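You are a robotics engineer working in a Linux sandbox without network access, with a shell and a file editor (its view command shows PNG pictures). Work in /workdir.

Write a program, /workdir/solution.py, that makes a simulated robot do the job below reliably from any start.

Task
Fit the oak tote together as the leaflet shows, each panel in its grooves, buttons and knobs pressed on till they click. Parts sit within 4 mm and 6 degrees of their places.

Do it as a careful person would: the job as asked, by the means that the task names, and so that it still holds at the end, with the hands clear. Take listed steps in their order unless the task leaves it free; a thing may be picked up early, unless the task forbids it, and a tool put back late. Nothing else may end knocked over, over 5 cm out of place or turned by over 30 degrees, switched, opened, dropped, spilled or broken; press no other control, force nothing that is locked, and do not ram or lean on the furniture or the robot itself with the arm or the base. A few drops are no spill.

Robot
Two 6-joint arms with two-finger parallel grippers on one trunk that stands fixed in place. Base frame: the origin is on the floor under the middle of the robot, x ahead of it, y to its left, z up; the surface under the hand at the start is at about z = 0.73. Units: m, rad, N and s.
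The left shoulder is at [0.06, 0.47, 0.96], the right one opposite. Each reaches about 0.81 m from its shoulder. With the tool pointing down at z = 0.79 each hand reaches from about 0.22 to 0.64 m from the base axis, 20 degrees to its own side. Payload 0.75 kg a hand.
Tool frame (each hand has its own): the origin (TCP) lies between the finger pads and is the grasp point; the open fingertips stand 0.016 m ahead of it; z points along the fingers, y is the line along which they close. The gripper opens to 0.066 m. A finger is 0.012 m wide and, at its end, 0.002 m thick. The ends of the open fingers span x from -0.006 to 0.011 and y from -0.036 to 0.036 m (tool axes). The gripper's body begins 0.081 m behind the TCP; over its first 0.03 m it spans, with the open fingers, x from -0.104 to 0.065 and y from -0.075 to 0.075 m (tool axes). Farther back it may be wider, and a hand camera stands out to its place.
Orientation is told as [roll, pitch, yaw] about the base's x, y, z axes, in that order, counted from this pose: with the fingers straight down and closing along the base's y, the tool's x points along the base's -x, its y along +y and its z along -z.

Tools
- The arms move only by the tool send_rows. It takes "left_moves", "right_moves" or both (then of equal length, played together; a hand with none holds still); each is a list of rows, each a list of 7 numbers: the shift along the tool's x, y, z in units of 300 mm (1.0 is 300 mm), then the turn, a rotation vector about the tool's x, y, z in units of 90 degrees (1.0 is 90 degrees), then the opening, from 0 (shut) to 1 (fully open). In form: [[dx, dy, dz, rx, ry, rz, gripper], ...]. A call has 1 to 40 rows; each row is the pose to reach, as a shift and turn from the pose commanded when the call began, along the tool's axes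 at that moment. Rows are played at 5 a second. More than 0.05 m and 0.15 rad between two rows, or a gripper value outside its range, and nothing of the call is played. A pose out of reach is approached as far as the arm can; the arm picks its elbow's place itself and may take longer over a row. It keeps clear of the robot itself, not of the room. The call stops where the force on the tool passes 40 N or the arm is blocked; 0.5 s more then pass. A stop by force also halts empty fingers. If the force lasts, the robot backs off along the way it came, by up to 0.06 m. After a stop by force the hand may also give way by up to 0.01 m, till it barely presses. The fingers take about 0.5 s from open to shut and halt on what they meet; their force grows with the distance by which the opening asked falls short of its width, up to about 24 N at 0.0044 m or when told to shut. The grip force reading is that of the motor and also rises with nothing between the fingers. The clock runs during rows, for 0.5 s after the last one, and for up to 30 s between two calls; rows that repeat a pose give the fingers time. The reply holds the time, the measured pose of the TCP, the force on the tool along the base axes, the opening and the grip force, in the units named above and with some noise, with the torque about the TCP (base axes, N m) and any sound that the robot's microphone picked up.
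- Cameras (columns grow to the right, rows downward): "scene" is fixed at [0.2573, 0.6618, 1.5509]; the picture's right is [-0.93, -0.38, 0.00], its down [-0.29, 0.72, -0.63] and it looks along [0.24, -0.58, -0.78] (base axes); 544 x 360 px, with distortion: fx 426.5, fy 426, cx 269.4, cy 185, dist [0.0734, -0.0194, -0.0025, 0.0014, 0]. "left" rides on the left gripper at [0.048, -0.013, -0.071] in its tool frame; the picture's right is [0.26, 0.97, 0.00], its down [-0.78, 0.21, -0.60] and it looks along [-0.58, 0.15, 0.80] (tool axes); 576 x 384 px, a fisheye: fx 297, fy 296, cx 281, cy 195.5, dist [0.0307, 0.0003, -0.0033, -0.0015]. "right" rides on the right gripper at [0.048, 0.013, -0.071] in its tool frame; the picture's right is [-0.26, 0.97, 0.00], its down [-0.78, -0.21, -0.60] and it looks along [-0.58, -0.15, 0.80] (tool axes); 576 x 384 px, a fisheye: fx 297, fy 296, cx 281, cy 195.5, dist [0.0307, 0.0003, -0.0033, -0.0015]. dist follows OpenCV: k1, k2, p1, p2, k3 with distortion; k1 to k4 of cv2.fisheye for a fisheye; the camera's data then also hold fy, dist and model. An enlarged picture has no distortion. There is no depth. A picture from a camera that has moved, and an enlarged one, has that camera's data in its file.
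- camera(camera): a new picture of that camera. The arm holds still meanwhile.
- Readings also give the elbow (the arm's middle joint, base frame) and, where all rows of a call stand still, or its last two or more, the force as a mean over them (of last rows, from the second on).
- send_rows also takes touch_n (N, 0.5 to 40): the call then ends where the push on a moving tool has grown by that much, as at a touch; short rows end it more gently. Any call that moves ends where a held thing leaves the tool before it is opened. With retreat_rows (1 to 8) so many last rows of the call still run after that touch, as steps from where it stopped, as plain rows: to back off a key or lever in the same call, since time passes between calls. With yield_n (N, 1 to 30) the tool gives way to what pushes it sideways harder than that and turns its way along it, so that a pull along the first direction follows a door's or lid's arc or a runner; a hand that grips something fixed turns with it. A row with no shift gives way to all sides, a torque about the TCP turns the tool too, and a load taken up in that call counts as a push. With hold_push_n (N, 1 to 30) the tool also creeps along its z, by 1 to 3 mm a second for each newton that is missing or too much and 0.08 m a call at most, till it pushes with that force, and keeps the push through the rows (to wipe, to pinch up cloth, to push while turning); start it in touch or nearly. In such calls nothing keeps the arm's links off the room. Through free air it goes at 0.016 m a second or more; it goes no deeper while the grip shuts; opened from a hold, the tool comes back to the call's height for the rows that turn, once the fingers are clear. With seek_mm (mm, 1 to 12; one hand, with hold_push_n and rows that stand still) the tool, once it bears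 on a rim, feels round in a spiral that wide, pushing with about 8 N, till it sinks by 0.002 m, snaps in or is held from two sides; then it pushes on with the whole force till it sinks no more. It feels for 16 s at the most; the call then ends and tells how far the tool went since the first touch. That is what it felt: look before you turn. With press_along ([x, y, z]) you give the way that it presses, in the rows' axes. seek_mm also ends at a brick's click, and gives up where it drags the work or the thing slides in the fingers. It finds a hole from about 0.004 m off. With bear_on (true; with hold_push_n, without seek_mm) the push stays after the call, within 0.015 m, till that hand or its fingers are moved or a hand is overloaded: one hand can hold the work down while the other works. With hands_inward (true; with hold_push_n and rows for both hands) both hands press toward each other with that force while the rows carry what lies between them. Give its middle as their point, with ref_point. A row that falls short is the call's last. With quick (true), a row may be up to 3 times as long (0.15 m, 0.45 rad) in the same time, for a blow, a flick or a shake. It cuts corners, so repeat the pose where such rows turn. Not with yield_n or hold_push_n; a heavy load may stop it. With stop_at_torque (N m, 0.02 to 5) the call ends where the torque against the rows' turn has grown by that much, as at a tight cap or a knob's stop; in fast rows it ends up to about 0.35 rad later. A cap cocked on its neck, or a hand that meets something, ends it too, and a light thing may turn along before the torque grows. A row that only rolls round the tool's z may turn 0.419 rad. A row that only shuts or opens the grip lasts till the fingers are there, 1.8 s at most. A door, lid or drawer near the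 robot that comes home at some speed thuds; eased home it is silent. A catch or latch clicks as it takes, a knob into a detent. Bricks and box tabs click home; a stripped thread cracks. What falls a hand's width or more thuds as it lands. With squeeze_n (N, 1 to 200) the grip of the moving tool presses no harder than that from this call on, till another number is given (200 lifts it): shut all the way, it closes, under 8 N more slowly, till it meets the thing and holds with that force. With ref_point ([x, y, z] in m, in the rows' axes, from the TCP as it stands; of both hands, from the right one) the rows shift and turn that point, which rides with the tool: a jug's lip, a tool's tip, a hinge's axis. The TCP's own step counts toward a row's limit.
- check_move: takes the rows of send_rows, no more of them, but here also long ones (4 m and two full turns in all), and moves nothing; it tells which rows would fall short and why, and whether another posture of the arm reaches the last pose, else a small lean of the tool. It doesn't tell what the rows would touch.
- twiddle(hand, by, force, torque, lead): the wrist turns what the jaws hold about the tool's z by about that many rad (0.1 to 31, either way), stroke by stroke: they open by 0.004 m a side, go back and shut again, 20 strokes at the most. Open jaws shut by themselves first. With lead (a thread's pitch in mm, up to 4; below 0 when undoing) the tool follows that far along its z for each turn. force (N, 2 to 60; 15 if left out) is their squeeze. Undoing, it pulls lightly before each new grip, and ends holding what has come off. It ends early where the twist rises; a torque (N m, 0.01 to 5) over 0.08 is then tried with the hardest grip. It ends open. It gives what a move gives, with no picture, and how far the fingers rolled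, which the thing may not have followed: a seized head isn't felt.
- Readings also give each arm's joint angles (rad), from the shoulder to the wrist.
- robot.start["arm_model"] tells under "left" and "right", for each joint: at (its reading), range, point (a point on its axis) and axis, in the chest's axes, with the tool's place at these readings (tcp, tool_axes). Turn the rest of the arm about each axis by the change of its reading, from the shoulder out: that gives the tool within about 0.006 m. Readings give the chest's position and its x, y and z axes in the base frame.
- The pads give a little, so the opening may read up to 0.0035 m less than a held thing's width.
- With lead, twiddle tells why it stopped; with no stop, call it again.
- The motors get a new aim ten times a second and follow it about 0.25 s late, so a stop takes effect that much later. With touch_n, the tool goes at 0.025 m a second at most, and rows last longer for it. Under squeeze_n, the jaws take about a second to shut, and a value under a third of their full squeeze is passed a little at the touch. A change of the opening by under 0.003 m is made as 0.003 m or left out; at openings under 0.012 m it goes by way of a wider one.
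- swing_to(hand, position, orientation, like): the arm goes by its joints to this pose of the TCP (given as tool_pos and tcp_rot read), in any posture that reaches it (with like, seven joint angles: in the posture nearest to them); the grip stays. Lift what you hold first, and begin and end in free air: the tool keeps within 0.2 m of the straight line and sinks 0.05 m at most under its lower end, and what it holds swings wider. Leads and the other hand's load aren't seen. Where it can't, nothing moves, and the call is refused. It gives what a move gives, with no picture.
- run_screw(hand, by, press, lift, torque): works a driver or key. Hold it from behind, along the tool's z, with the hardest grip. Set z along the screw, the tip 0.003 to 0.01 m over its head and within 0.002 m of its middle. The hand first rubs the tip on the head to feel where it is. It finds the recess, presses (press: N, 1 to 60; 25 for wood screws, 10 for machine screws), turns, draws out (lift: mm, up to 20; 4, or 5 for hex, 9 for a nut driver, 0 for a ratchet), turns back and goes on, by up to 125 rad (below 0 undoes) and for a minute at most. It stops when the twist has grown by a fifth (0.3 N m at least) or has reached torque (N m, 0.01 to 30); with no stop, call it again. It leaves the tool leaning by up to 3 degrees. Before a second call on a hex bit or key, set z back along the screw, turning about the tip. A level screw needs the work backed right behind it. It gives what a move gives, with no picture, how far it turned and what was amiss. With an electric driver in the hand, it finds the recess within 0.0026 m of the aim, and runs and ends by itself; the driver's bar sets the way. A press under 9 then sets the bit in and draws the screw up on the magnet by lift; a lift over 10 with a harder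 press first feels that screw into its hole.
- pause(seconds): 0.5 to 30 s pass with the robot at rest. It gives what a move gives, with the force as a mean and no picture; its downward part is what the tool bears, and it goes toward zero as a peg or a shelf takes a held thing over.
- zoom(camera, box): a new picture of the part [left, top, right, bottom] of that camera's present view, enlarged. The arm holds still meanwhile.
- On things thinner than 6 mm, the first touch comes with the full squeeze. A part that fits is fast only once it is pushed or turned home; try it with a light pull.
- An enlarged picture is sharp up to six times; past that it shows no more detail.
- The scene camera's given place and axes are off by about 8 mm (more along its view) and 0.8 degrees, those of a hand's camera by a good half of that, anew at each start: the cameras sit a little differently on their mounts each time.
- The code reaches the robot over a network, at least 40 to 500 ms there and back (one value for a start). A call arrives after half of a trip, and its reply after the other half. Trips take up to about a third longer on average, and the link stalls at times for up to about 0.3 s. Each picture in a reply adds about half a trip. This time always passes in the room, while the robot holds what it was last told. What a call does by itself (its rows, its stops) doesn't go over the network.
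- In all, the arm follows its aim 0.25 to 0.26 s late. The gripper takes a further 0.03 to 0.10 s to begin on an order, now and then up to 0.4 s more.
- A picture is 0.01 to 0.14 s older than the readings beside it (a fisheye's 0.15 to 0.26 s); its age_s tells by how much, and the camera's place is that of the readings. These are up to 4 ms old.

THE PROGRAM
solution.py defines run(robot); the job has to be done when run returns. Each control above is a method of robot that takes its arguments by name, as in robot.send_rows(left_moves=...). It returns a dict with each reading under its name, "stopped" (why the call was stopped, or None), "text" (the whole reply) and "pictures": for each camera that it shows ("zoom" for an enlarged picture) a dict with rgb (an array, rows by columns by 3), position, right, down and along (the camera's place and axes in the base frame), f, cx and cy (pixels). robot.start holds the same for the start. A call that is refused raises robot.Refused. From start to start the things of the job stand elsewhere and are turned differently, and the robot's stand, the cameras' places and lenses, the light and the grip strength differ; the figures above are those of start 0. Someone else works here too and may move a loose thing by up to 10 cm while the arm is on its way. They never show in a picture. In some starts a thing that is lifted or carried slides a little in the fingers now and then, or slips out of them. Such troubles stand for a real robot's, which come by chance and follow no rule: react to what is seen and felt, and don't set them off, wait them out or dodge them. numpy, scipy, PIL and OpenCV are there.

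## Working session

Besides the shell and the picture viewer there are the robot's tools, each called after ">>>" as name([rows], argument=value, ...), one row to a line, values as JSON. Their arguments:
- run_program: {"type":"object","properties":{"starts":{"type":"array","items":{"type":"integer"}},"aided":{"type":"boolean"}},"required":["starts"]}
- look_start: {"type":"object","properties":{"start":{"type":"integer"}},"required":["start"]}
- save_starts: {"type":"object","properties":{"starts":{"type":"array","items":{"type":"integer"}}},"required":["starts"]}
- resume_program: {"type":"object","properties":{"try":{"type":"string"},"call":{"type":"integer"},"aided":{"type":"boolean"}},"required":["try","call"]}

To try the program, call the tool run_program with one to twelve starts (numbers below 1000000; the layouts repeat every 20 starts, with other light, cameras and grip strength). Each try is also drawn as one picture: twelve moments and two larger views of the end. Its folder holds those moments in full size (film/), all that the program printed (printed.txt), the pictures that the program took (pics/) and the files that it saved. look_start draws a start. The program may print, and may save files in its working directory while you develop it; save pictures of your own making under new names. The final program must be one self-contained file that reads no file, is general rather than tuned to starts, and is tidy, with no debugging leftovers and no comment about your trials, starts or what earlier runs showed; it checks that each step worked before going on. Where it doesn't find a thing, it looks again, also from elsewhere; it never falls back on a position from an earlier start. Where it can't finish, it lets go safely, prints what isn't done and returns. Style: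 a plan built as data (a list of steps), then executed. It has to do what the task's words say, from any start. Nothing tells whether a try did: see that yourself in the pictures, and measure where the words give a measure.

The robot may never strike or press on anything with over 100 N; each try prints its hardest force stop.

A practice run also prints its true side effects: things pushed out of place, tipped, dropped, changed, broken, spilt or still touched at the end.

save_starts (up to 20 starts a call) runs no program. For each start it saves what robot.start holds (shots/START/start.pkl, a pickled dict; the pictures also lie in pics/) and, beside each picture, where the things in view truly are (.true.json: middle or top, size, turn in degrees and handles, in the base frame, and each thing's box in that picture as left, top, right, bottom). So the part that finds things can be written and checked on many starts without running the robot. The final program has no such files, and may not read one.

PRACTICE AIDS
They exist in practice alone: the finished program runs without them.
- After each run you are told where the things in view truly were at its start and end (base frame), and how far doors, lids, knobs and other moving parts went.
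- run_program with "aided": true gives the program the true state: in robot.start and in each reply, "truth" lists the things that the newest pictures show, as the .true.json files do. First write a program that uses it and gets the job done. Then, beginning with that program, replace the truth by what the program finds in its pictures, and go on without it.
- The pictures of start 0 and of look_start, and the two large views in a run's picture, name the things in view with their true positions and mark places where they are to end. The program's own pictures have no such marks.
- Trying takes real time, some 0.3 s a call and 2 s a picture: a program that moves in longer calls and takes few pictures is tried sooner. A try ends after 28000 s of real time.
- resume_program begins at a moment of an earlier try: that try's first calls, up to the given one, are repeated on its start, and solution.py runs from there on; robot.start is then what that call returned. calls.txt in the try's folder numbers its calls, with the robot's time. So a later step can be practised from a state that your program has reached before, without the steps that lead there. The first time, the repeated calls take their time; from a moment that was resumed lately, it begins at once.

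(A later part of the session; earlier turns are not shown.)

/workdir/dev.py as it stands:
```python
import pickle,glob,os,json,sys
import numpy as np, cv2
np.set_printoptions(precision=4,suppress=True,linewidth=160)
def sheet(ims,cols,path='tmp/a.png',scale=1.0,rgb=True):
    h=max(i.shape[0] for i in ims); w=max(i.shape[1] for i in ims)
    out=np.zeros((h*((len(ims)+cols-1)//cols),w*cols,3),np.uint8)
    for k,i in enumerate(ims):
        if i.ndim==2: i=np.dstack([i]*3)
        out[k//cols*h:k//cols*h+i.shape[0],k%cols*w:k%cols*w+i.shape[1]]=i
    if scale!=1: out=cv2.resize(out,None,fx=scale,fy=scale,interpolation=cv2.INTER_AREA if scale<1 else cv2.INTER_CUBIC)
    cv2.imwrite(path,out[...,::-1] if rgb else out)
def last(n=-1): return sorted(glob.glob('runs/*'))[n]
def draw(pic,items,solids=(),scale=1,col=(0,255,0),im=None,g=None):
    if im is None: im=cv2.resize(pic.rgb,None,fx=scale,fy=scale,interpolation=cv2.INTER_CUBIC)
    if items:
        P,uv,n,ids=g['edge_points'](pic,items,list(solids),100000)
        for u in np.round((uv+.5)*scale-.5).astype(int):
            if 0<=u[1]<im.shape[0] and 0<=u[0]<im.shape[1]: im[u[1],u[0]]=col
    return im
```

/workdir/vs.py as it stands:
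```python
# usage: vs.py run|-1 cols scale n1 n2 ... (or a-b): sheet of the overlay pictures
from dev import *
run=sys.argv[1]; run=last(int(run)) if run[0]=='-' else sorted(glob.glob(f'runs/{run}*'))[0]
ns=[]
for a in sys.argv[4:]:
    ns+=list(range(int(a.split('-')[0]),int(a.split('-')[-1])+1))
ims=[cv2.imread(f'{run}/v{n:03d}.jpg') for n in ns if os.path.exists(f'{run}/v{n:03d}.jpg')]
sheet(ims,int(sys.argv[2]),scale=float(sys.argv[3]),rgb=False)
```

>>> run_program(starts=[20,21,22,23,24,25,26,27,28,29])

```text
start 20: the program ran to its end; ended at 2735 s after 1890 calls; force stops 0; side effects: none; picture: runs/027_start20/film.png
truly, at the start (base frame, m): corner post middle [0.591, 0.397, 0.787], turned -169.0 degrees; corner post middle [0.593, 0.229, 0.787], turned 108.0 degrees; corner post middle [0.356, 0.16, 0.787], turned -177.0 degrees; corner post middle [0.533, 0.177, 0.787], turned -68.0 degrees; tall post middle [0.52, 0.225, 0.835], turned -90.0 degrees; tall post middle [0.52, 0.291, 0.835], turned -90.0 degrees; ply panel middle [0.335, -0.23, 0.778], turned -90.0 degrees; ply panel middle [0.381, -0.23, 0.778], turned -90.0 degrees; ply panel middle [0.427, -0.23, 0.778], turned -90.0 degrees; ply panel middle [0.473, -0.23, 0.778], turned -90.0 degrees; ply panel middle [0.519, -0.23, 0.778], turned -90.0 degrees; ply panel middle [0.565, -0.23, 0.778], turned -90.0 degrees; carrying bar middle [0.307, -0.034, 0.749], turned 59.0 degrees; red button middle [0.274, 0.323, 0.746], turned -153.0 degrees; red button middle [0.631, 0.167, 0.748], turned -100.0 degrees; red button middle [0.379, 0.342, 0.748], turned -111.0 degrees
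truly, at the end (base frame, m): corner post middle [0.425, 0.127, 0.791], turned -90.0 degrees; corner post middle [0.425, -0.105, 0.791], turned -2.0 degrees; corner post middle [0.541, 0.127, 0.791], turned 179.0 degrees; corner post middle [0.54, -0.106, 0.791], turned 89.0 degrees; tall post middle [0.425, 0.01, 0.835], turned -89.0 degrees; tall post middle [0.541, 0.011, 0.835], turned -89.0 degrees; ply panel middle [0.541, -0.047, 0.794], turned -90.0 degrees; ply panel middle [0.425, 0.069, 0.794], turned -90.0 degrees; ply panel middle [0.541, 0.069, 0.794], turned -90.0 degrees; ply panel middle [0.482, 0.127, 0.794], turned 0.0 degrees; ply panel middle [0.425, -0.048, 0.794], turned -90.0 degrees; ply panel middle [0.483, -0.105, 0.794], turned 180.0 degrees; carrying bar middle [0.482, 0.01, 0.909], turned -180.0 degrees; red button middle [0.425, -0.105, 0.84], turned -1.0 degrees; red button middle [0.541, 0.127, 0.84], turned -69.0 degrees; red button middle [0.425, 0.127, 0.84], turned 27.0 degrees
far left post: the far left post does not go in
far right post: the far right post does not go in
far right post: the far right post does not go in
far left panel: the panel is not between the fingers
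far knob: the far knob does not go in
far knob: the far knob does not go in
far knob: the far knob does not go in
far knob: the far knob does not go in
near knob: the near knob does not sit right
near knob: no grasp brings a knob to its place
near knob: no grasp brings a knob to its place
near knob: no grasp brings a knob to its place
near knob: no grasp brings a knob to its place
near knob: no grasp brings a knob to its place
near knob: no grasp brings a knob to its place
near knob: no grasp brings a knob to its place
EXC [1890 t2735 cpu248]                                            ~~~^^^^^^^^
  File "solution.py", line 2458, in do
    raise Trouble(f"the {step.name} failed too often")
<run_path>.Trouble: the near knob failed too often

start 21: the program ran to its end; ended at 2216 s after 1054 calls; force stops 0; side effects: none; picture: runs/027_start21/film.png
truly, at the start (base frame, m): corner post middle [0.571, 0.217, 0.787], turned -99.0 degrees; corner post middle [0.44, 0.457, 0.754], turned 147.0 degrees; corner post middle [0.629, 0.241, 0.787], turned -39.0 degrees; corner post middle [0.271, 0.362, 0.778], turned -56.0 degrees; tall post middle [0.52, 0.225, 0.835], turned -90.0 degrees; tall post middle [0.52, 0.291, 0.835], turned -90.0 degrees; ply panel middle [0.335, -0.23, 0.778], turned -90.0 degrees; ply panel middle [0.381, -0.23, 0.778], turned -90.0 degrees; ply panel middle [0.427, -0.23, 0.778], turned -90.0 degrees; ply panel middle [0.473, -0.23, 0.778], turned -90.0 degrees; ply panel middle [0.519, -0.23, 0.778], turned -90.0 degrees; ply panel middle [0.565, -0.23, 0.778], turned -90.0 degrees; carrying bar middle [0.342, -0.07, 0.749], turned 112.0 degrees; red button middle [0.409, 0.186, 0.748], turned -28.0 degrees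; red button middle [0.303, 0.288, 0.748], turned 88.0 degrees; red button middle [0.605, 0.359, 0.748], turned 87.0 degrees
truly, at the end (base frame, m): corner post middle [0.538, 0.126, 0.791], turned 179.0 degrees; corner post middle [0.538, -0.106, 0.791], turned 90.0 degrees; corner post middle [0.422, 0.126, 0.791], turned -90.0 degrees; corner post middle [0.422, -0.106, 0.791], turned -2.0 degrees; tall post middle [0.422, 0.01, 0.835], turned -90.0 degrees; tall post middle [0.538, 0.01, 0.835], turned -90.0 degrees; ply panel middle [0.479, -0.107, 0.794], turned 0.0 degrees; ply panel middle [0.479, 0.126, 0.794], turned 0.0 degrees; ply panel middle [0.538, -0.049, 0.794], turned -90.0 degrees; ply panel middle [0.538, 0.069, 0.794], turned -90.0 degrees; ply panel middle [0.422, 0.069, 0.794], turned -90.0 degrees; ply panel middle [0.422, -0.048, 0.794], turned -90.0 degrees; carrying bar middle [0.479, 0.01, 0.909], turned 180.0 degrees; red button middle [0.538, 0.126, 0.84], turned 30.0 degrees; red button middle [0.422, -0.106, 0.84], turned -152.0 degrees; red button middle [0.422, 0.126, 0.84], turned 118.0 degrees
near right post: a move of the right hand was refused: row 9 steps farther than a row can; nothing moved
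near knob: the near knob does not sit right
near knob: no grasp brings a knob to its place
near knob: no grasp brings a knob to its place
near knob: no grasp brings a knob to its place
near knob: no grasp brings a knob to its place
near knob: no grasp brings a knob to its place
near knob: no grasp brings a knob to its place
near knob: no grasp brings a knob to its place
EXC [1053 t2215 cpu183]                                            ~~~^^^^^^^^
  File "solution.py", line 2458, in do
    raise Trouble(f"the {step.name} failed too often")
<run_path>.Trouble: the near knob failed too often

start 22: the program ran to its end; ended at 688 s after 338 calls; force stops 0; side effects: tt corner2 is still touched; picture: runs/027_start22/film.png
truly, at the start (base frame, m): corner post middle [0.307, -0.138, 0.787], turned -28.0 degrees; corner post middle [0.296, 0.326, 0.778], turned 145.0 degrees; corner post middle [0.306, -0.029, 0.787], turned -6.0 degrees; tall post middle [0.52, 0.125, 0.835], turned -90.0 degrees; tall post middle [0.52, 0.191, 0.835], turned -90.0 degrees; ply panel middle [0.335, -0.33, 0.778], turned -90.0 degrees; ply panel middle [0.381, -0.33, 0.778], turned -90.0 degrees; ply panel middle [0.427, -0.33, 0.778], turned -90.0 degrees; ply panel middle [0.473, -0.33, 0.778], turned -90.0 degrees; ply panel middle [0.519, -0.33, 0.778], turned -90.0 degrees; ply panel middle [0.565, -0.33, 0.778], turned -90.0 degrees; carrying bar middle [0.289, -0.303, 0.749], turned -92.0 degrees; red button middle [0.303, 0.134, 0.748], turned 31.0 degrees; red button middle [0.545, 0.078, 0.748], turned -7.0 degrees; red button middle [0.353, 0.307, 0.748], turned -178.0 degrees; red button middle [0.354, 0.014, 0.748], turned -59.0 degrees
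truly, at the end (base frame, m): corner post middle [0.419, 0.023, 0.791], turned -89.0 degrees; corner post middle [0.536, 0.025, 0.791], turned -179.0 degrees; corner post middle [0.364, 0.086, 0.902], turned -145.0 degrees; corner post middle [0.538, -0.207, 0.791], turned 91.0 degrees; tall post middle [0.421, -0.093, 0.835], turned -89.0 degrees; tall post middle [0.537, -0.091, 0.835], turned -90.0 degrees; ply panel middle [0.335, -0.33, 0.778], turned -90.0 degrees; ply panel middle [0.381, -0.33, 0.778], turned -90.0 degrees; ply panel middle [0.427, -0.33, 0.778], turned -90.0 degrees; ply panel middle [0.473, -0.33, 0.778], turned -90.0 degrees; ply panel middle [0.519, -0.33, 0.778], turned -90.0 degrees; ply panel middle [0.565, -0.33, 0.778], turned -90.0 degrees; carrying bar middle [0.289, -0.303, 0.749], turned -92.0 degrees; red button middle [0.303, 0.134, 0.748], turned 31.0 degrees; red button middle [0.545, 0.078, 0.748], turned -7.0 degrees; red button middle [0.353, 0.307, 0.748], turned -178.0 degrees
near right post: the corner post is not where it was seen
near right post: the corner post is not where it was seen
near right post: the corner post is not where it was seen
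near right post: the corner post is not where it was seen
near right post: the corner post is not where it was seen
near right post: the corner post is not where it was seen
near right post: the corner post is not where it was seen
near right post: the corner post is not where it was seen
EXC [338 t688 cpu74]                                      ~~~^^^^^^^^
  File "solution.py", line 2458, in do
    raise Trouble(f"the {step.name} failed too often")
<run_path>.Trouble: the near right post failed too often

start 23: the program ran to its end; ended at 1936 s after 957 calls; force stops 0; side effects: none; picture: runs/027_start23/film.png
truly, at the start (base frame, m): corner post middle [0.366, -0.27, 0.787], turned -29.0 degrees; corner post middle [0.347, -0.05, 0.752], turned -16.0 degrees; corner post middle [0.606, -0.094, 0.787], turned -8.0 degrees; corner post middle [0.545, 0.186, 0.787], turned -72.0 degrees; tall post middle [0.52, 0.025, 0.835], turned -90.0 degrees; tall post middle [0.52, 0.091, 0.835], turned -90.0 degrees; ply panel middle [0.335, -0.43, 0.778], turned -90.0 degrees; ply panel middle [0.381, -0.43, 0.778], turned -90.0 degrees; ply panel middle [0.427, -0.43, 0.778], turned -90.0 degrees; ply panel middle [0.473, -0.43, 0.778], turned -90.0 degrees; ply panel middle [0.519, -0.43, 0.778], turned -90.0 degrees; ply panel middle [0.565, -0.43, 0.778], turned -90.0 degrees; carrying bar middle [0.255, -0.076, 0.743], turned -89.0 degrees; red button middle [0.285, 0.14, 0.748], turned -174.0 degrees; red button middle [0.605, 0.072, 0.748], turned 90.0 degrees; red button middle [0.463, 0.218, 0.745], turned 152.0 degrees
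truly, at the end (base frame, m): corner post middle [0.538, -0.074, 0.791], turned -180.0 degrees; corner post middle [0.422, -0.307, 0.791], turned 0.0 degrees; corner post middle [0.538, -0.307, 0.791], turned 90.0 degrees; corner post middle [0.422, -0.074, 0.791], turned -90.0 degrees; tall post middle [0.539, -0.19, 0.835], turned -90.0 degrees; tall post middle [0.422, -0.191, 0.835], turned -89.0 degrees; ply panel middle [0.422, -0.248, 0.794], turned 89.0 degrees; ply panel middle [0.422, -0.133, 0.794], turned -90.0 degrees; ply panel middle [0.538, -0.249, 0.794], turned 90.0 degrees; ply panel middle [0.479, -0.307, 0.794], turned 0.0 degrees; ply panel middle [0.48, -0.074, 0.794], turned -180.0 degrees; ply panel middle [0.538, -0.132, 0.794], turned -90.0 degrees; carrying bar middle [0.481, -0.19, 0.909], turned 1.0 degrees; red button middle [0.538, -0.074, 0.84], turned 171.0 degrees; red button middle [0.422, -0.307, 0.84], turned -166.0 degrees; red button middle [0.422, -0.074, 0.84], turned 15.0 degrees
far knob: the far knob does not sit right
far knob: no grasp brings a knob to its place
far knob: no grasp brings a knob to its place
far knob: no grasp brings a knob to its place
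far knob: no grasp brings a knob to its place
far knob: no grasp brings a knob to its place
far knob: no grasp brings a knob to its place
far knob: no grasp brings a knob to its place
EXC [957 t1936 cpu208]                                             ~~~^^^^^^^^
  File "solution.py", line 2458, in do
    raise Trouble(f"the {step.name} failed too often")
<run_path>.Trouble: the far knob failed too often

start 24: the program ran to its end; ended at 1774 s after 995 calls; force stops 0; side effects: none; picture: runs/027_start24/film.png
truly, at the start (base frame, m): corner post middle [0.317, 0.307, 0.778], turned 13.0 degrees; corner post middle [0.501, 0.375, 0.778], turned -146.0 degrees; corner post middle [0.361, 0.107, 0.787], turned -21.0 degrees; corner post middle [0.32, 0.185, 0.778], turned -156.0 degrees; tall post middle [0.57, 0.175, 0.835], turned -90.0 degrees; tall post middle [0.57, 0.241, 0.835], turned -90.0 degrees; ply panel middle [0.385, -0.28, 0.778], turned -90.0 degrees; ply panel middle [0.431, -0.28, 0.778], turned -90.0 degrees; ply panel middle [0.477, -0.28, 0.778], turned -90.0 degrees; ply panel middle [0.523, -0.28, 0.778], turned -90.0 degrees; ply panel middle [0.569, -0.28, 0.778], turned -90.0 degrees; ply panel middle [0.615, -0.28, 0.778], turned -90.0 degrees; carrying bar middle [0.363, -0.087, 0.749], turned -72.0 degrees; red button middle [0.638, 0.379, 0.739], turned 179.0 degrees; red button middle [0.64, 0.148, 0.748], turned 150.0 degrees; red button middle [0.664, 0.228, 0.748], turned -21.0 degrees
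truly, at the end (base frame, m): corner post middle [0.471, -0.157, 0.791], turned 0.0 degrees; corner post middle [0.588, 0.075, 0.791], turned -179.0 degrees; corner post middle [0.587, -0.157, 0.791], turned 90.0 degrees; corner post middle [0.472, 0.076, 0.791], turned -90.0 degrees; tall post middle [0.588, -0.041, 0.835], turned 91.0 degrees; tall post middle [0.471, -0.041, 0.835], turned -90.0 degrees; ply panel middle [0.471, 0.017, 0.794], turned -90.0 degrees; ply panel middle [0.587, -0.099, 0.794], turned -90.0 degrees; ply panel middle [0.588, 0.018, 0.794], turned -90.0 degrees; ply panel middle [0.471, -0.099, 0.794], turned -90.0 degrees; ply panel middle [0.529, 0.076, 0.794], turned -1.0 degrees; ply panel middle [0.528, -0.157, 0.794], turned 180.0 degrees; carrying bar middle [0.53, -0.041, 0.909], turned 0.0 degrees; red button middle [0.472, 0.076, 0.84], turned -164.0 degrees; red button middle [0.587, -0.157, 0.84], turned 134.0 degrees; red button middle [0.471, -0.157, 0.84], turned -61.0 degrees
far right post: the left hand did not get hold of the corner post
near right post: a move of the right hand was refused: row 9 steps farther than a row can; nothing moved
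far knob: the far knob does not sit right
far knob: no grasp brings a knob to its place
far knob: no grasp brings a knob to its place
far knob: no grasp brings a knob to its place
far knob: no grasp brings a knob to its place
far knob: no grasp brings a knob to its place
far knob: no grasp brings a knob to its place
far knob: no grasp brings a knob to its place
EXC [994 t1773 cpu180]                                             ~~~^^^^^^^^
  File "solution.py", line 2458, in do
    raise Trouble(f"the {step.name} failed too often")
<run_path>.Trouble: the far knob failed too often

start 25: the program ran to its end; ended at 2245 s after 1432 calls; force stops 0; side effects: none; picture: runs/027_start25/film.png
truly, at the start (base frame, m): corner post middle [0.589, 0.283, 0.787], turned 93.0 degrees; corner post middle [0.565, 0.34, 0.787], turned -167.0 degrees; corner post middle [0.517, 0.345, 0.787], turned -104.0 degrees; corner post middle [0.314, 0.216, 0.778], turned 100.0 degrees; tall post middle [0.57, 0.175, 0.835], turned -90.0 degrees; tall post middle [0.57, 0.241, 0.835], turned -90.0 degrees; ply panel middle [0.385, -0.28, 0.778], turned -90.0 degrees; ply panel middle [0.431, -0.28, 0.778], turned -90.0 degrees; ply panel middle [0.477, -0.28, 0.778], turned -90.0 degrees; ply panel middle [0.523, -0.28, 0.778], turned -90.0 degrees; ply panel middle [0.569, -0.28, 0.778], turned -90.0 degrees; ply panel middle [0.615, -0.28, 0.778], turned -90.0 degrees; carrying bar middle [0.371, -0.023, 0.749], turned 39.0 degrees; red button middle [0.318, 0.313, 0.744], turned -145.0 degrees; red button middle [0.44, 0.377, 0.739], turned -118.0 degrees; red button middle [0.346, 0.379, 0.739], turned -165.0 degrees
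truly, at the end (base frame, m): corner post middle [0.588, -0.156, 0.791], turned 90.0 degrees; corner post middle [0.473, -0.156, 0.791], turned 0.0 degrees; corner post middle [0.473, 0.076, 0.791], turned -90.0 degrees; corner post middle [0.589, 0.076, 0.791], turned -180.0 degrees; tall post middle [0.589, -0.04, 0.835], turned 90.0 degrees; tall post middle [0.473, -0.04, 0.835], turned -90.0 degrees; ply panel middle [0.589, -0.098, 0.794], turned 90.0 degrees; ply panel middle [0.589, 0.018, 0.794], turned -90.0 degrees; ply panel middle [0.473, 0.018, 0.794], turned -90.0 degrees; ply panel middle [0.473, -0.099, 0.794], turned -90.0 degrees; ply panel middle [0.531, 0.075, 0.794], turned 0.0 degrees; ply panel middle [0.531, -0.157, 0.794], turned -180.0 degrees; carrying bar middle [0.53, -0.04, 0.909], turned 0.0 degrees; red button middle [0.589, 0.076, 0.84], turned 5.0 degrees; red button middle [0.473, -0.156, 0.84], turned -70.0 degrees; red button middle [0.473, 0.076, 0.84], turned 32.0 degrees
far left post: a move of the left hand was refused: row 11 steps farther than a row can; nothing moved
bar: the bar is not where it was seen
far knob: the far knob does not go in
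far knob: the far knob does not go in
near knob: the near knob does not sit right
near knob: no grasp brings a knob to its place
near knob: no grasp brings a knob to its place
near knob: no grasp brings a knob to its place
near knob: no grasp brings a knob to its place
near knob: no grasp brings a knob to its place
near knob: no grasp brings a knob to its place
near knob: no grasp brings a knob to its place
EXC [1431 t2245 cpu194]                                            ~~~^^^^^^^^
  File "solution.py", line 2458, in do
    raise Trouble(f"the {step.name} failed too often")
<run_path>.Trouble: the near knob failed too often

start 26: the program ran to its end; ended at 2102 s after 1223 calls; force stops 0; side effects: none; picture: runs/027_start26/film.png
truly, at the start (base frame, m): corner post middle [0.311, -0.111, 0.778], turned -104.0 degrees; corner post middle [0.373, 0.067, 0.787], turned -168.0 degrees; corner post middle [0.459, 0.304, 0.787], turned 41.0 degrees; corner post middle [0.584, 0.341, 0.787], turned -34.0 degrees; tall post middle [0.57, 0.175, 0.835], turned -90.0 degrees; tall post middle [0.57, 0.241, 0.835], turned -90.0 degrees; ply panel middle [0.385, -0.28, 0.778], turned -90.0 degrees; ply panel middle [0.431, -0.28, 0.778], turned -90.0 degrees; ply panel middle [0.477, -0.28, 0.778], turned -90.0 degrees; ply panel middle [0.523, -0.28, 0.778], turned -90.0 degrees; ply panel middle [0.569, -0.28, 0.778], turned -90.0 degrees; ply panel middle [0.615, -0.28, 0.778], turned -90.0 degrees; carrying bar middle [0.385, -0.04, 0.749], turned -88.0 degrees; red button middle [0.322, 0.217, 0.745], turned 171.0 degrees; red button middle [0.664, 0.317, 0.748], turned 105.0 degrees; red button middle [0.344, 0.152, 0.748], turned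 -141.0 degrees
truly, at the end (base frame, m): corner post middle [0.588, -0.157, 0.791], turned 91.0 degrees; corner post middle [0.472, 0.076, 0.791], turned -89.0 degrees; corner post middle [0.588, 0.075, 0.791], turned -180.0 degrees; corner post middle [0.472, -0.157, 0.791], turned 0.0 degrees; tall post middle [0.472, -0.041, 0.835], turned -91.0 degrees; tall post middle [0.588, -0.041, 0.835], turned 90.0 degrees; ply panel middle [0.588, -0.1, 0.794], turned 90.0 degrees; ply panel middle [0.472, 0.017, 0.794], turned -90.0 degrees; ply panel middle [0.588, 0.017, 0.794], turned -90.0 degrees; ply panel middle [0.472, -0.099, 0.794], turned -90.0 degrees; ply panel middle [0.53, 0.075, 0.794], turned 0.0 degrees; ply panel middle [0.53, -0.157, 0.794], turned -180.0 degrees; carrying bar middle [0.53, -0.04, 0.909], turned 180.0 degrees; red button middle [0.588, 0.075, 0.84], turned -14.0 degrees; red button middle [0.472, 0.076, 0.84], turned 72.0 degrees; red button middle [0.588, -0.157, 0.84], turned -137.0 degrees
far knob: the knob is not where it was seen
far knob: the far knob does not sit right
far knob: no grasp brings a knob to its place
far knob: no grasp brings a knob to its place
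far knob: no grasp brings a knob to its place
far knob: no grasp brings a knob to its place
far knob: no grasp brings a knob to its place
far knob: no grasp brings a knob to its place
EXC [1223 t2102 cpu210]                                             ~~~^^^^^^^^
  File "solution.py", line 2458, in do
    raise Trouble(f"the {step.name} failed too often")
<run_path>.Trouble: the far knob failed too often

start 27: the program ran to its end; ended at 2166 s after 1075 calls; force stops 0; side effects: none; picture: runs/027_start27/film.png
truly, at the start (base frame, m): corner post middle [0.532, 0.294, 0.787], turned -128.0 degrees; corner post middle [0.422, 0.287, 0.787], turned 95.0 degrees; corner post middle [0.744, 0.261, 0.743], turned 96.0 degrees; corner post middle [0.389, 0.122, 0.787], turned -98.0 degrees; tall post middle [0.57, 0.175, 0.835], turned -90.0 degrees; tall post middle [0.57, 0.241, 0.835], turned -90.0 degrees; ply panel middle [0.385, -0.28, 0.778], turned -90.0 degrees; ply panel middle [0.431, -0.28, 0.778], turned -90.0 degrees; ply panel middle [0.477, -0.28, 0.778], turned -90.0 degrees; ply panel middle [0.523, -0.28, 0.778], turned -90.0 degrees; ply panel middle [0.569, -0.28, 0.778], turned -90.0 degrees; ply panel middle [0.615, -0.28, 0.778], turned -90.0 degrees; carrying bar middle [0.37, -0.026, 0.749], turned 63.0 degrees; red button middle [0.441, 0.127, 0.748], turned 103.0 degrees; red button middle [0.4, 0.38, 0.739], turned 64.0 degrees; red button middle [0.625, 0.153, 0.748], turned 157.0 degrees
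truly, at the end (base frame, m): corner post middle [0.472, -0.156, 0.791], turned -2.0 degrees; corner post middle [0.588, 0.076, 0.791], turned -180.0 degrees; corner post middle [0.588, -0.156, 0.791], turned 90.0 degrees; corner post middle [0.472, 0.076, 0.791], turned -90.0 degrees; tall post middle [0.588, -0.04, 0.835], turned 90.0 degrees; tall post middle [0.472, -0.04, 0.835], turned -90.0 degrees; ply panel middle [0.588, -0.098, 0.794], turned 90.0 degrees; ply panel middle [0.588, 0.018, 0.794], turned -90.0 degrees; ply panel middle [0.472, 0.019, 0.794], turned -90.0 degrees; ply panel middle [0.529, 0.077, 0.794], turned 0.0 degrees; ply panel middle [0.472, -0.098, 0.794], turned -90.0 degrees; ply panel middle [0.53, -0.156, 0.794], turned -180.0 degrees; carrying bar middle [0.531, -0.04, 0.909], turned 179.0 degrees; red button middle [0.588, 0.076, 0.84], turned 150.0 degrees; red button middle [0.588, -0.156, 0.84], turned -180.0 degrees; red button middle [0.472, -0.156, 0.84], turned 127.0 degrees
far left post: a move of the left hand was refused: row 11 steps farther than a row can; nothing moved
far right post: a move of the left hand was refused: row 8 steps farther than a row can; nothing moved
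far right post: the corner post is not where it was seen
far right post: the corner post is not where it was seen
far right post: the corner post is not where it was seen
near right post: a move of the right hand was refused: row 10 steps farther than a row can; nothing moved
bar: the right hand cannot go straight there
bar: the bar is not where it was seen
far knob: the far knob does not sit right
far knob: no grasp brings a knob to its place
far knob: no grasp brings a knob to its place
far knob: no grasp brings a knob to its place
far knob: no grasp brings a knob to its place
far knob: no grasp brings a knob to its place
far knob: no grasp brings a knob to its place
far knob: no grasp brings a knob to its place
EXC [1072 t2166 cpu204]                                             ~~~^^^^^^^^
  File "solution.py", line 2458, in do
    raise Trouble(f"the {step.name} failed too often")
<run_path>.Trouble: the far knob failed too often

start 28: the program ran to its end; ended at 966 s after 342 calls; force stops 0; side effects: none; picture: runs/027_start28/film.png
truly, at the start (base frame, m): corner post middle [0.629, 0.278, 0.787], turned -24.0 degrees; corner post middle [0.31, 0.328, 0.778], turned -103.0 degrees; corner post middle [0.324, 0.024, 0.787], turned -139.0 degrees; corner post middle [0.607, -0.048, 0.787], turned 32.0 degrees; tall post middle [0.52, 0.125, 0.835], turned -90.0 degrees; tall post middle [0.52, 0.191, 0.835], turned -90.0 degrees; ply panel middle [0.335, -0.33, 0.778], turned -90.0 degrees; ply panel middle [0.381, -0.33, 0.778], turned -90.0 degrees; ply panel middle [0.427, -0.33, 0.778], turned -90.0 degrees; ply panel middle [0.473, -0.33, 0.778], turned -90.0 degrees; ply panel middle [0.519, -0.33, 0.778], turned -90.0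 degrees; ply panel middle [0.565, -0.33, 0.778], turned -90.0 degrees; carrying bar middle [0.344, -0.152, 0.749], turned 70.0 degrees; red button middle [0.623, 0.202, 0.748], turned 133.0 degrees; red button middle [0.415, 0.077, 0.748], turned 177.0 degrees; red button middle [0.618, 0.056, 0.748], turned -110.0 degrees
truly, at the end (base frame, m): corner post middle [0.629, 0.278, 0.787], turned -24.0 degrees; corner post middle [0.31, 0.328, 0.778], turned -103.0 degrees; corner post middle [0.324, 0.024, 0.787], turned -139.0 degrees; corner post middle [0.305, -0.058, 0.787], turned 0.0 degrees; tall post middle [0.422, -0.09, 0.835], turned 91.0 degrees; tall post middle [0.538, -0.09, 0.835], turned -90.0 degrees; ply panel middle [0.335, -0.33, 0.778], turned -90.0 degrees; ply panel middle [0.381, -0.33, 0.778], turned -90.0 degrees; ply panel middle [0.427, -0.329, 0.778], turned -90.0 degrees; ply panel middle [0.473, -0.33, 0.778], turned -90.0 degrees; ply panel middle [0.519, -0.33, 0.778], turned -90.0 degrees; ply panel middle [0.565, -0.33, 0.778], turned -90.0 degrees; carrying bar middle [0.344, -0.152, 0.749], turned 70.0 degrees; red button middle [0.623, 0.202, 0.748], turned 133.0 degrees; red button middle [0.415, 0.077, 0.748], turned 177.0 degrees; red button middle [0.351, 0.165, 0.768], turned 10.0 degrees
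near tall post: the tall post is not in its place
far left post: the corner post is not where it was seen
far left post: the corner post is not where it was seen
far left post: the corner post is not where it was seen
far left post: the corner post is not where it was seen
far left post: the corner post is not where it was seen
far left post: the corner post is not where it was seen
far left post: the corner post is not where it was seen
far left post: the corner post is not where it was seen
EXC [342 t965 cpu328]                                        ~~~^^^^^^^^
  File "solution.py", line 2458, in do
    raise Trouble(f"the {step.name} failed too often")
<run_path>.Trouble: the far left post failed too often

start 29: the program ran to its end; ended at 3493 s after 1517 calls; force stops 0; side effects: none; picture: runs/027_start29/film.png
truly, at the start (base frame, m): corner post middle [0.572, 0.402, 0.787], turned -74.0 degrees; corner post middle [0.637, 0.265, 0.787], turned 155.0 degrees; corner post middle [0.294, 0.423, 0.778], turned -4.0 degrees; corner post middle [0.58, 0.29, 0.787], turned -45.0 degrees; tall post middle [0.52, 0.225, 0.835], turned -90.0 degrees; tall post middle [0.52, 0.291, 0.835], turned -90.0 degrees; ply panel middle [0.335, -0.23, 0.778], turned -90.0 degrees; ply panel middle [0.381, -0.23, 0.778], turned -90.0 degrees; ply panel middle [0.427, -0.23, 0.778], turned -90.0 degrees; ply panel middle [0.473, -0.23, 0.778], turned -90.0 degrees; ply panel middle [0.519, -0.23, 0.778], turned -90.0 degrees; ply panel middle [0.565, -0.23, 0.778], turned -90.0 degrees; carrying bar middle [0.349, -0.08, 0.749], turned 80.0 degrees; red button middle [0.288, 0.336, 0.748], turned -148.0 degrees; red button middle [0.476,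 0.364, 0.748], turned 139.0 degrees; red button middle [0.309, 0.12, 0.748], turned 169.0 degrees
truly, at the end (base frame, m): corner post middle [0.421, 0.125, 0.791], turned -90.0 degrees; corner post middle [0.422, -0.107, 0.791], turned 0.0 degrees; corner post middle [0.537, 0.125, 0.791], turned 179.0 degrees; corner post middle [0.537, -0.106, 0.791], turned 90.0 degrees; tall post middle [0.422, 0.009, 0.835], turned -89.0 degrees; tall post middle [0.538, 0.01, 0.835], turned -90.0 degrees; ply panel middle [0.537, -0.048, 0.794], turned 89.0 degrees; ply panel middle [0.538, 0.068, 0.794], turned -89.0 degrees; ply panel middle [0.48, 0.06, 0.762], turned 179.0 degrees; ply panel middle [0.421, 0.067, 0.794], turned -89.0 degrees; ply panel middle [0.478, 0.126, 0.794], turned 0.0 degrees; ply panel middle [0.422, -0.048, 0.794], turned -90.0 degrees; carrying bar middle [0.349, -0.08, 0.749], turned 80.0 degrees; red button middle [0.288, 0.336, 0.748], turned -148.0 degrees; red button middle [0.476, 0.364, 0.748], turned 139.0 degrees; red button middle [0.309, 0.12, 0.748], turned 169.0 degrees
far left panel: the far left panel does not sit right
far left panel: the panel is not where it was seen
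left end panel: the panel is not between the fingers
right end panel: no panel was to be seen
right end panel: no panel was to be seen
right end panel: no panel was to be seen
right end panel: no panel was to be seen
right end panel: no panel was to be seen
right end panel: no panel was to be seen
right end panel: no panel was to be seen
right end panel: no panel was to be seen
EXC [1517 t3492 cpu245]                                      ~~~^^^^^^^^
  File "solution.py", line 2458, in do
    raise Trouble(f"the {step.name} failed too often")
<run_path>.Trouble: the right end panel failed too often
```

```bash
cd /workdir; cat > lg.sh <<'E'
#!/bin/bash
# lg.sh RUN_START FROMSTEP NLINES [WIDTH]
sed -n "/^STEP $2 /,\$p" /workdir/runs/$1/out.txt | grep -v -e 'hold v0' -e CHECKPOINT | sed -e 's/ cpu[0-9]*//' -e 's/ F\[/ F[/' | tr -s ' ' | head -${3:-30} | cut -c1-${4:-200}
E
chmod +x lg.sh; ./lg.sh 027_start21 16 48
```

```text
STEP 16 bar [797 t1728]
[806 t1753] sight bar [-0. -0.6 -0.1] 0deg tilt 0 0.48 v[194, 195, 196]
[806 t1753] pick left bar [342. -71. 750.] p[0. 0. 0.] az0 t25 ^ room 0.28
 see v197 [-0.4 -0.1 -0.6 -0.4 0.6 0. ] 0.55/42
 shut [-0.8 -0.6 -0.5 -0.2 0.2 -0.3] F[-5.7, 10.9, 3.4] gap 45.0
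 hold v198 [-1.1 -0.2 -1.2 0.3 -0.1 0.1] 0.53/35 gap 24.6
[814 t1770] fit left p[-0. 0. 1.] az-0 t25 drop 0 room 0.30
 look v[199, 200] miss [ 1.4 2.1 12.6] [ 0.9 -0.2 12.3] rot [-1.1 -0.2 1.1] sc [52 35 65 52 46 64 60 45] tote [-0.1 0.7 0.6] F[7.1, -11.5, 1.7] gap 24.6
 edged 7 [-0.2 0.2 2.1] [-0.7 -0.8 1.7] [-0.5 -0.3 1.9 -0.3 -0.3 0.5] F[2.3, -3.8, 0.7] gap 24.6
 plunged 1 [-0.5 1. -6.7] [-1. -0.6 -6.2] F[-11.6, 18.5, -4.4] gap 24.6
 look v[201, 202] miss [-0.4 0.7 -5.9] [-0.7 -0.1 -7.6] rot [ 0. -0.9 0.4] sc [48 52 62 53 43 63 58 52] tote [0.1 0.2 0.2] F[-11.6, 18.5, -4.4] gap 24.6
 seated 3 [ 0.8 -1.7 2. ] [ 0.5 -2.5 1.5] F[-2.8, 1.3, 6.7] gap 24.6
 let go at [479.4 6.5 911.2] [-0.8 -0.3] F[-2.8, 1.3, 6.7] gap 24.6
[838 t1813] measure [ 0.3 0.3 0.5 0.7 -0. -0.1] 0.50 v[203, 204] 
STEP 17 far knob [838 t1813]
[844 t1831] sight knob [-0.1 0.2 1. ] 4deg tilt 6 0.43 v[205, 206, 207]
[844 t1831] pick right knob [ 290. -260. 742.] p[ 0. 0. 15.] az150 t40 room 0.35
 see v208 [ 3.5 -1.2 -0.1 0.5 -2.9 -0.2] 0.61/12
 shut [ 0.9 0.2 0.3 0.1 0.2 -0. ] F[2.6, 1.2, 3.3] gap 45.0
 hold v209 [ 0.6 0.3 0.5 0.3 4.1 -0.4] 0.55/12 gap 26.0
[852 t1852] fit right p[-0. -0. 16.] az15 t44 drop 0 room 0.36
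 look v[210, 211] miss [ 2.8 -2.4 10.5] rot [ 0.1 -0.2 0.1] sc [42 72 58 47 21 23] tote [0.4 1.5 1.1] F[-5.5, -8.6, -0.1] gap 26.0
 edged 5 [-0.1 0.2 0.7] [-0.1 0.2 0.7 -0.3 0.5 0.2] F[5.5, 7.8, -2.9] gap 26.0
 plunged 1 [-1.3 -0.5 -5.5] F[-7.3, -10.7, -0.8] gap 26.0
 look v[212, 213] miss [-3. -0.2 -4.3] rot [-1.1 1.3 0.8] sc [44 77 54 44 55 21] tote [-0.1 -0.3 0.8] F[-7.3, -10.7, -0.8] gap 26.0
 bore -2.1,-0.2,2.5:5 -0.4,0.1,2.1:7 0.1,0.1,1.9:11 -0.8,-0.3,1.7:10 -1.6,-0.4,2.0:10 -1.7,-0.4,2.0:12 -1.9,-0.4,1.8:14 -2.2,-0.6,1.9:14
 let go at [534.7 9.4 921.7] [-0.4 0.3] F[2.1, 2.5, -2.4] gap 26.0
[883 t1909] measure [-3.8 -1. 4.2 -0.2 0.8 0.2] 0.41 v[214, 215] 
[883 t1909] push knob 30
 see v216 [ 2.8 1.8 1. 0.2 -0.3 -0. ] 0.54/12
 shut [ 0.6 -1.6 0. -0.1 0.1 -0.2] F[8.8, -8.5, -0.5] gap 65.7
 edged 7 [ 0.8 0.2 1.9 -0.1 0.3 0. ] F[-0.2, -0.3, 2.1] gap 0.0
 bore 1.4,1.0,-1.1:7 2.2,1.6,-1.6:6 2.1,2.5,-2.1:8 0.8,2.3,-2.1:12 0.8,2.4,-2.2:10 0.5,2.7,-2.1:11 0.1,3.1,-2.3:11 -0.3,3.9,-2.4:16 -0.6,3.7,-2.5:14 -0.3,3.5,-2.5:22 -0.9,4.4,-2.5:18 -0.9,4.4,-2.5:18 
[918 t1969] measure [-0.1 -0.6 2.9 -0.3 0.1 0.3] 0.32 v[217, 218] 
[918 t1969] push knob 30
 see v219 [-1.5 0.1 2.3 -0.1 0.4 -0.3] 0.58/13
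 shut [ 0.8 0. 2.6 -0.6 -0.2 -0.1] F[-10.8, 12.0, -4.3] gap 65.7
 edged 0 [ 0.3 -0.2 2.5 -0.2 -0.2 0. ] F[3.2, -4.3, 4.0] gap 0.0
 !! call 932 None ['heard: snap']
 bore -0.7,0.8,-0.8:3 -1.0,1.1,-1.1:3 -0.6,1.0,-1.2:6 -0.6,0.9,-2.0:5 -1.7,1.6,-2.1:5 -1.1,1.2,-2.2:10 -1.3,1.4,-2.3:13 -1.4,2.2,-2.4:11*
[938 t2002] measure [-0.2 -1. 1.6 -0.1 0.1 -0.3] 0.46 v[220, 221] clicked
STEP 18 near knob [938 t2002]
[945 t2020] sight knob [0.2 0.7 1.1] 3deg tilt 5 0.42 v[222, 223, 224]
[945 t2020] pick right knob [ 526. -387. 741.] p[ 0. 0. 15.] az75 t20 room 0.51
 see v225 [-0.1 -0.9 0.7 2.2 -1.9 -1. ] 0.55/12
 shut [-0.6 0.9 0.8 0.1 0. 0.2] F[-8.8, -1.3, 4.0] gap 43.9
 hold v226 [ 1.7 0.3 -0.3 -0.5 -1.1 -0.1] 0.58/13 gap 25.9
[953 t2040] fit right p[ 2. 0. 16.] az14 t19 drop 0 room 0.33
```

```bash
cd /workdir; python vs.py 027_start21 4 0.6 208 209 210 211 212 213 220 221; ./lg.sh 027_start21 18 24 230 | tail -17
```

```text
 look v[227, 228] miss [ 2.6 -0.1 1.8] rot [-0.5 0.6 0.4] sc [46 55 63 53 40 20] tote [ 0.3 -0.6 0.6] F[7.0, 11.6, 0.1] gap 25.9
 edged 1 [-1.6 0.1 -3.7] [-1.6 0.1 -3.7 -0. 0.2 -0. ] F[11.6, 19.4, 2.7] gap 25.9
 plunged 1 [-2.7 -0.3 -5.9] F[1.3, 2.8, 2.1] gap 25.9
 look v[229, 230] miss [-1.2 0.6 -5. ] rot [-0.3 0.6 0.1] sc [44 58 63 55 43 15] tote [-0.1 0.4 0.6] F[1.3, 2.8, 2.1] gap 25.9
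 bore -1.0,0.0,3.1:7 -2.0,-0.2,3.1:3 -2.4,-0.7,3.1:2 -2.0,-0.1,2.9:11 -2.0,-0.2,2.9:10 -2.0,-0.7,2.8:14 -2.0,-0.7,2.9:12 -2.9,-2.2,2.7:9
 let go at [416.1 6.6 922.4] [-0.3 0. ] F[11.4, 16.5, 4.5] gap 25.9
[978 t2087] measure [-2.9 -1.4 5.4 0.3 -0.4 -0. ] 0.43 v[231, 232] 
[978 t2087] push knob 30
 see v233 [ 0.6 0.3 1.3 0. -0.3 -0. ] 0.75/17
 shut [-1.1 -0.2 -1.4 -0.2 0.2 0.3] F[-1.5, -1.2, -4.8] gap 65.9
 edged 0 [-0.4 -0.5 2.3 -0.2 0.2 -0.1] F[6.3, 8.6, 4.4] gap 0.0
 !! call 992 None ['heard: snap']
 bore -0.8,-2.4,-3.2:-2 0.1,-0.9,-4.6:8 0.3,-1.3,-4.7:3 0.2,-1.1,-4.8:10 0.2,-1.9,-4.7:10 -1.0,-2.0,-5.2:5 -0.6,-2.2,-5.5:7*
[997 t2117] measure [-2. -1.3 5.4 0.2 0.3 -0.1] 0.46 v[234, 235] clicked
[997 t2117] push knob 30
 see v236 [-0.1 0.7 0.1 0. -0.6 0. ] 0.77/17
 shut [-0.7 0.1 2.8 0.3 -0.3 0.1] F[-0.1, -0.9, -2.4] gap 66.0
```

View /workdir/tmp/a.png

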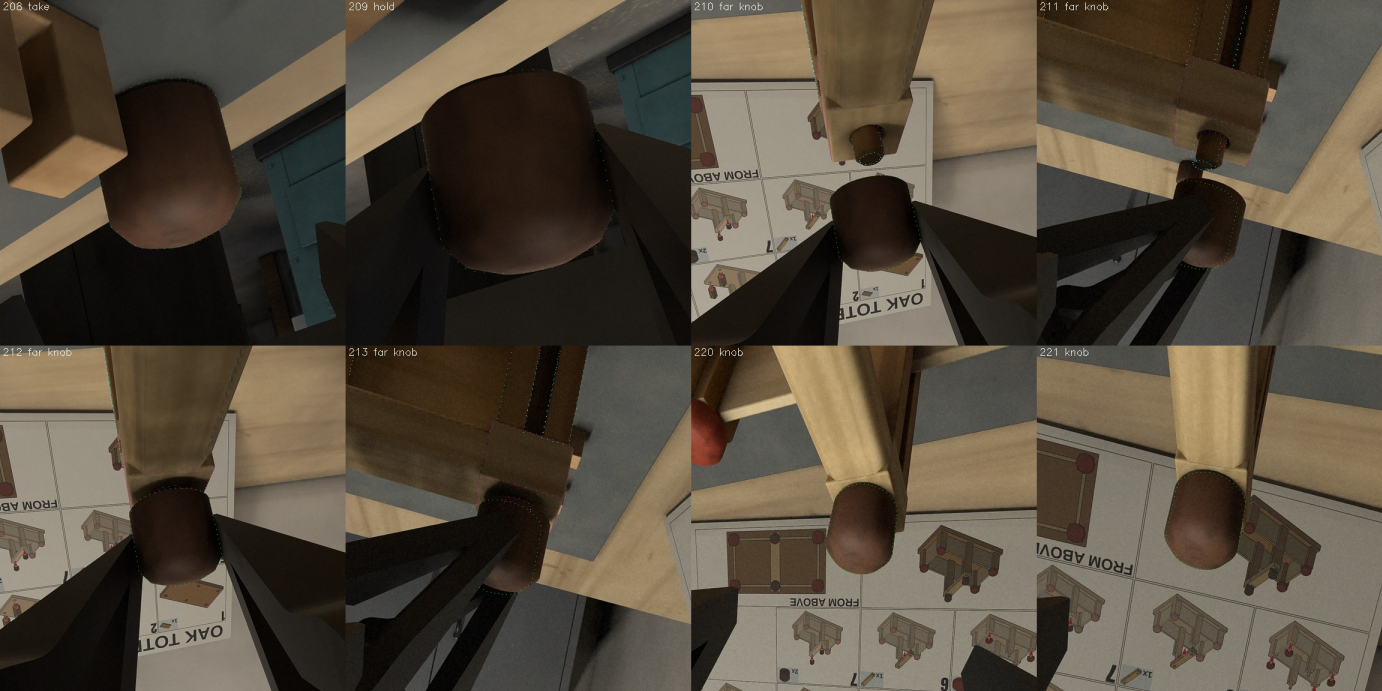

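```bash
cd /workdir; python vs.py 027_start21 3 0.85 211 213 228 230 234 235
```

```text
(no output)
```

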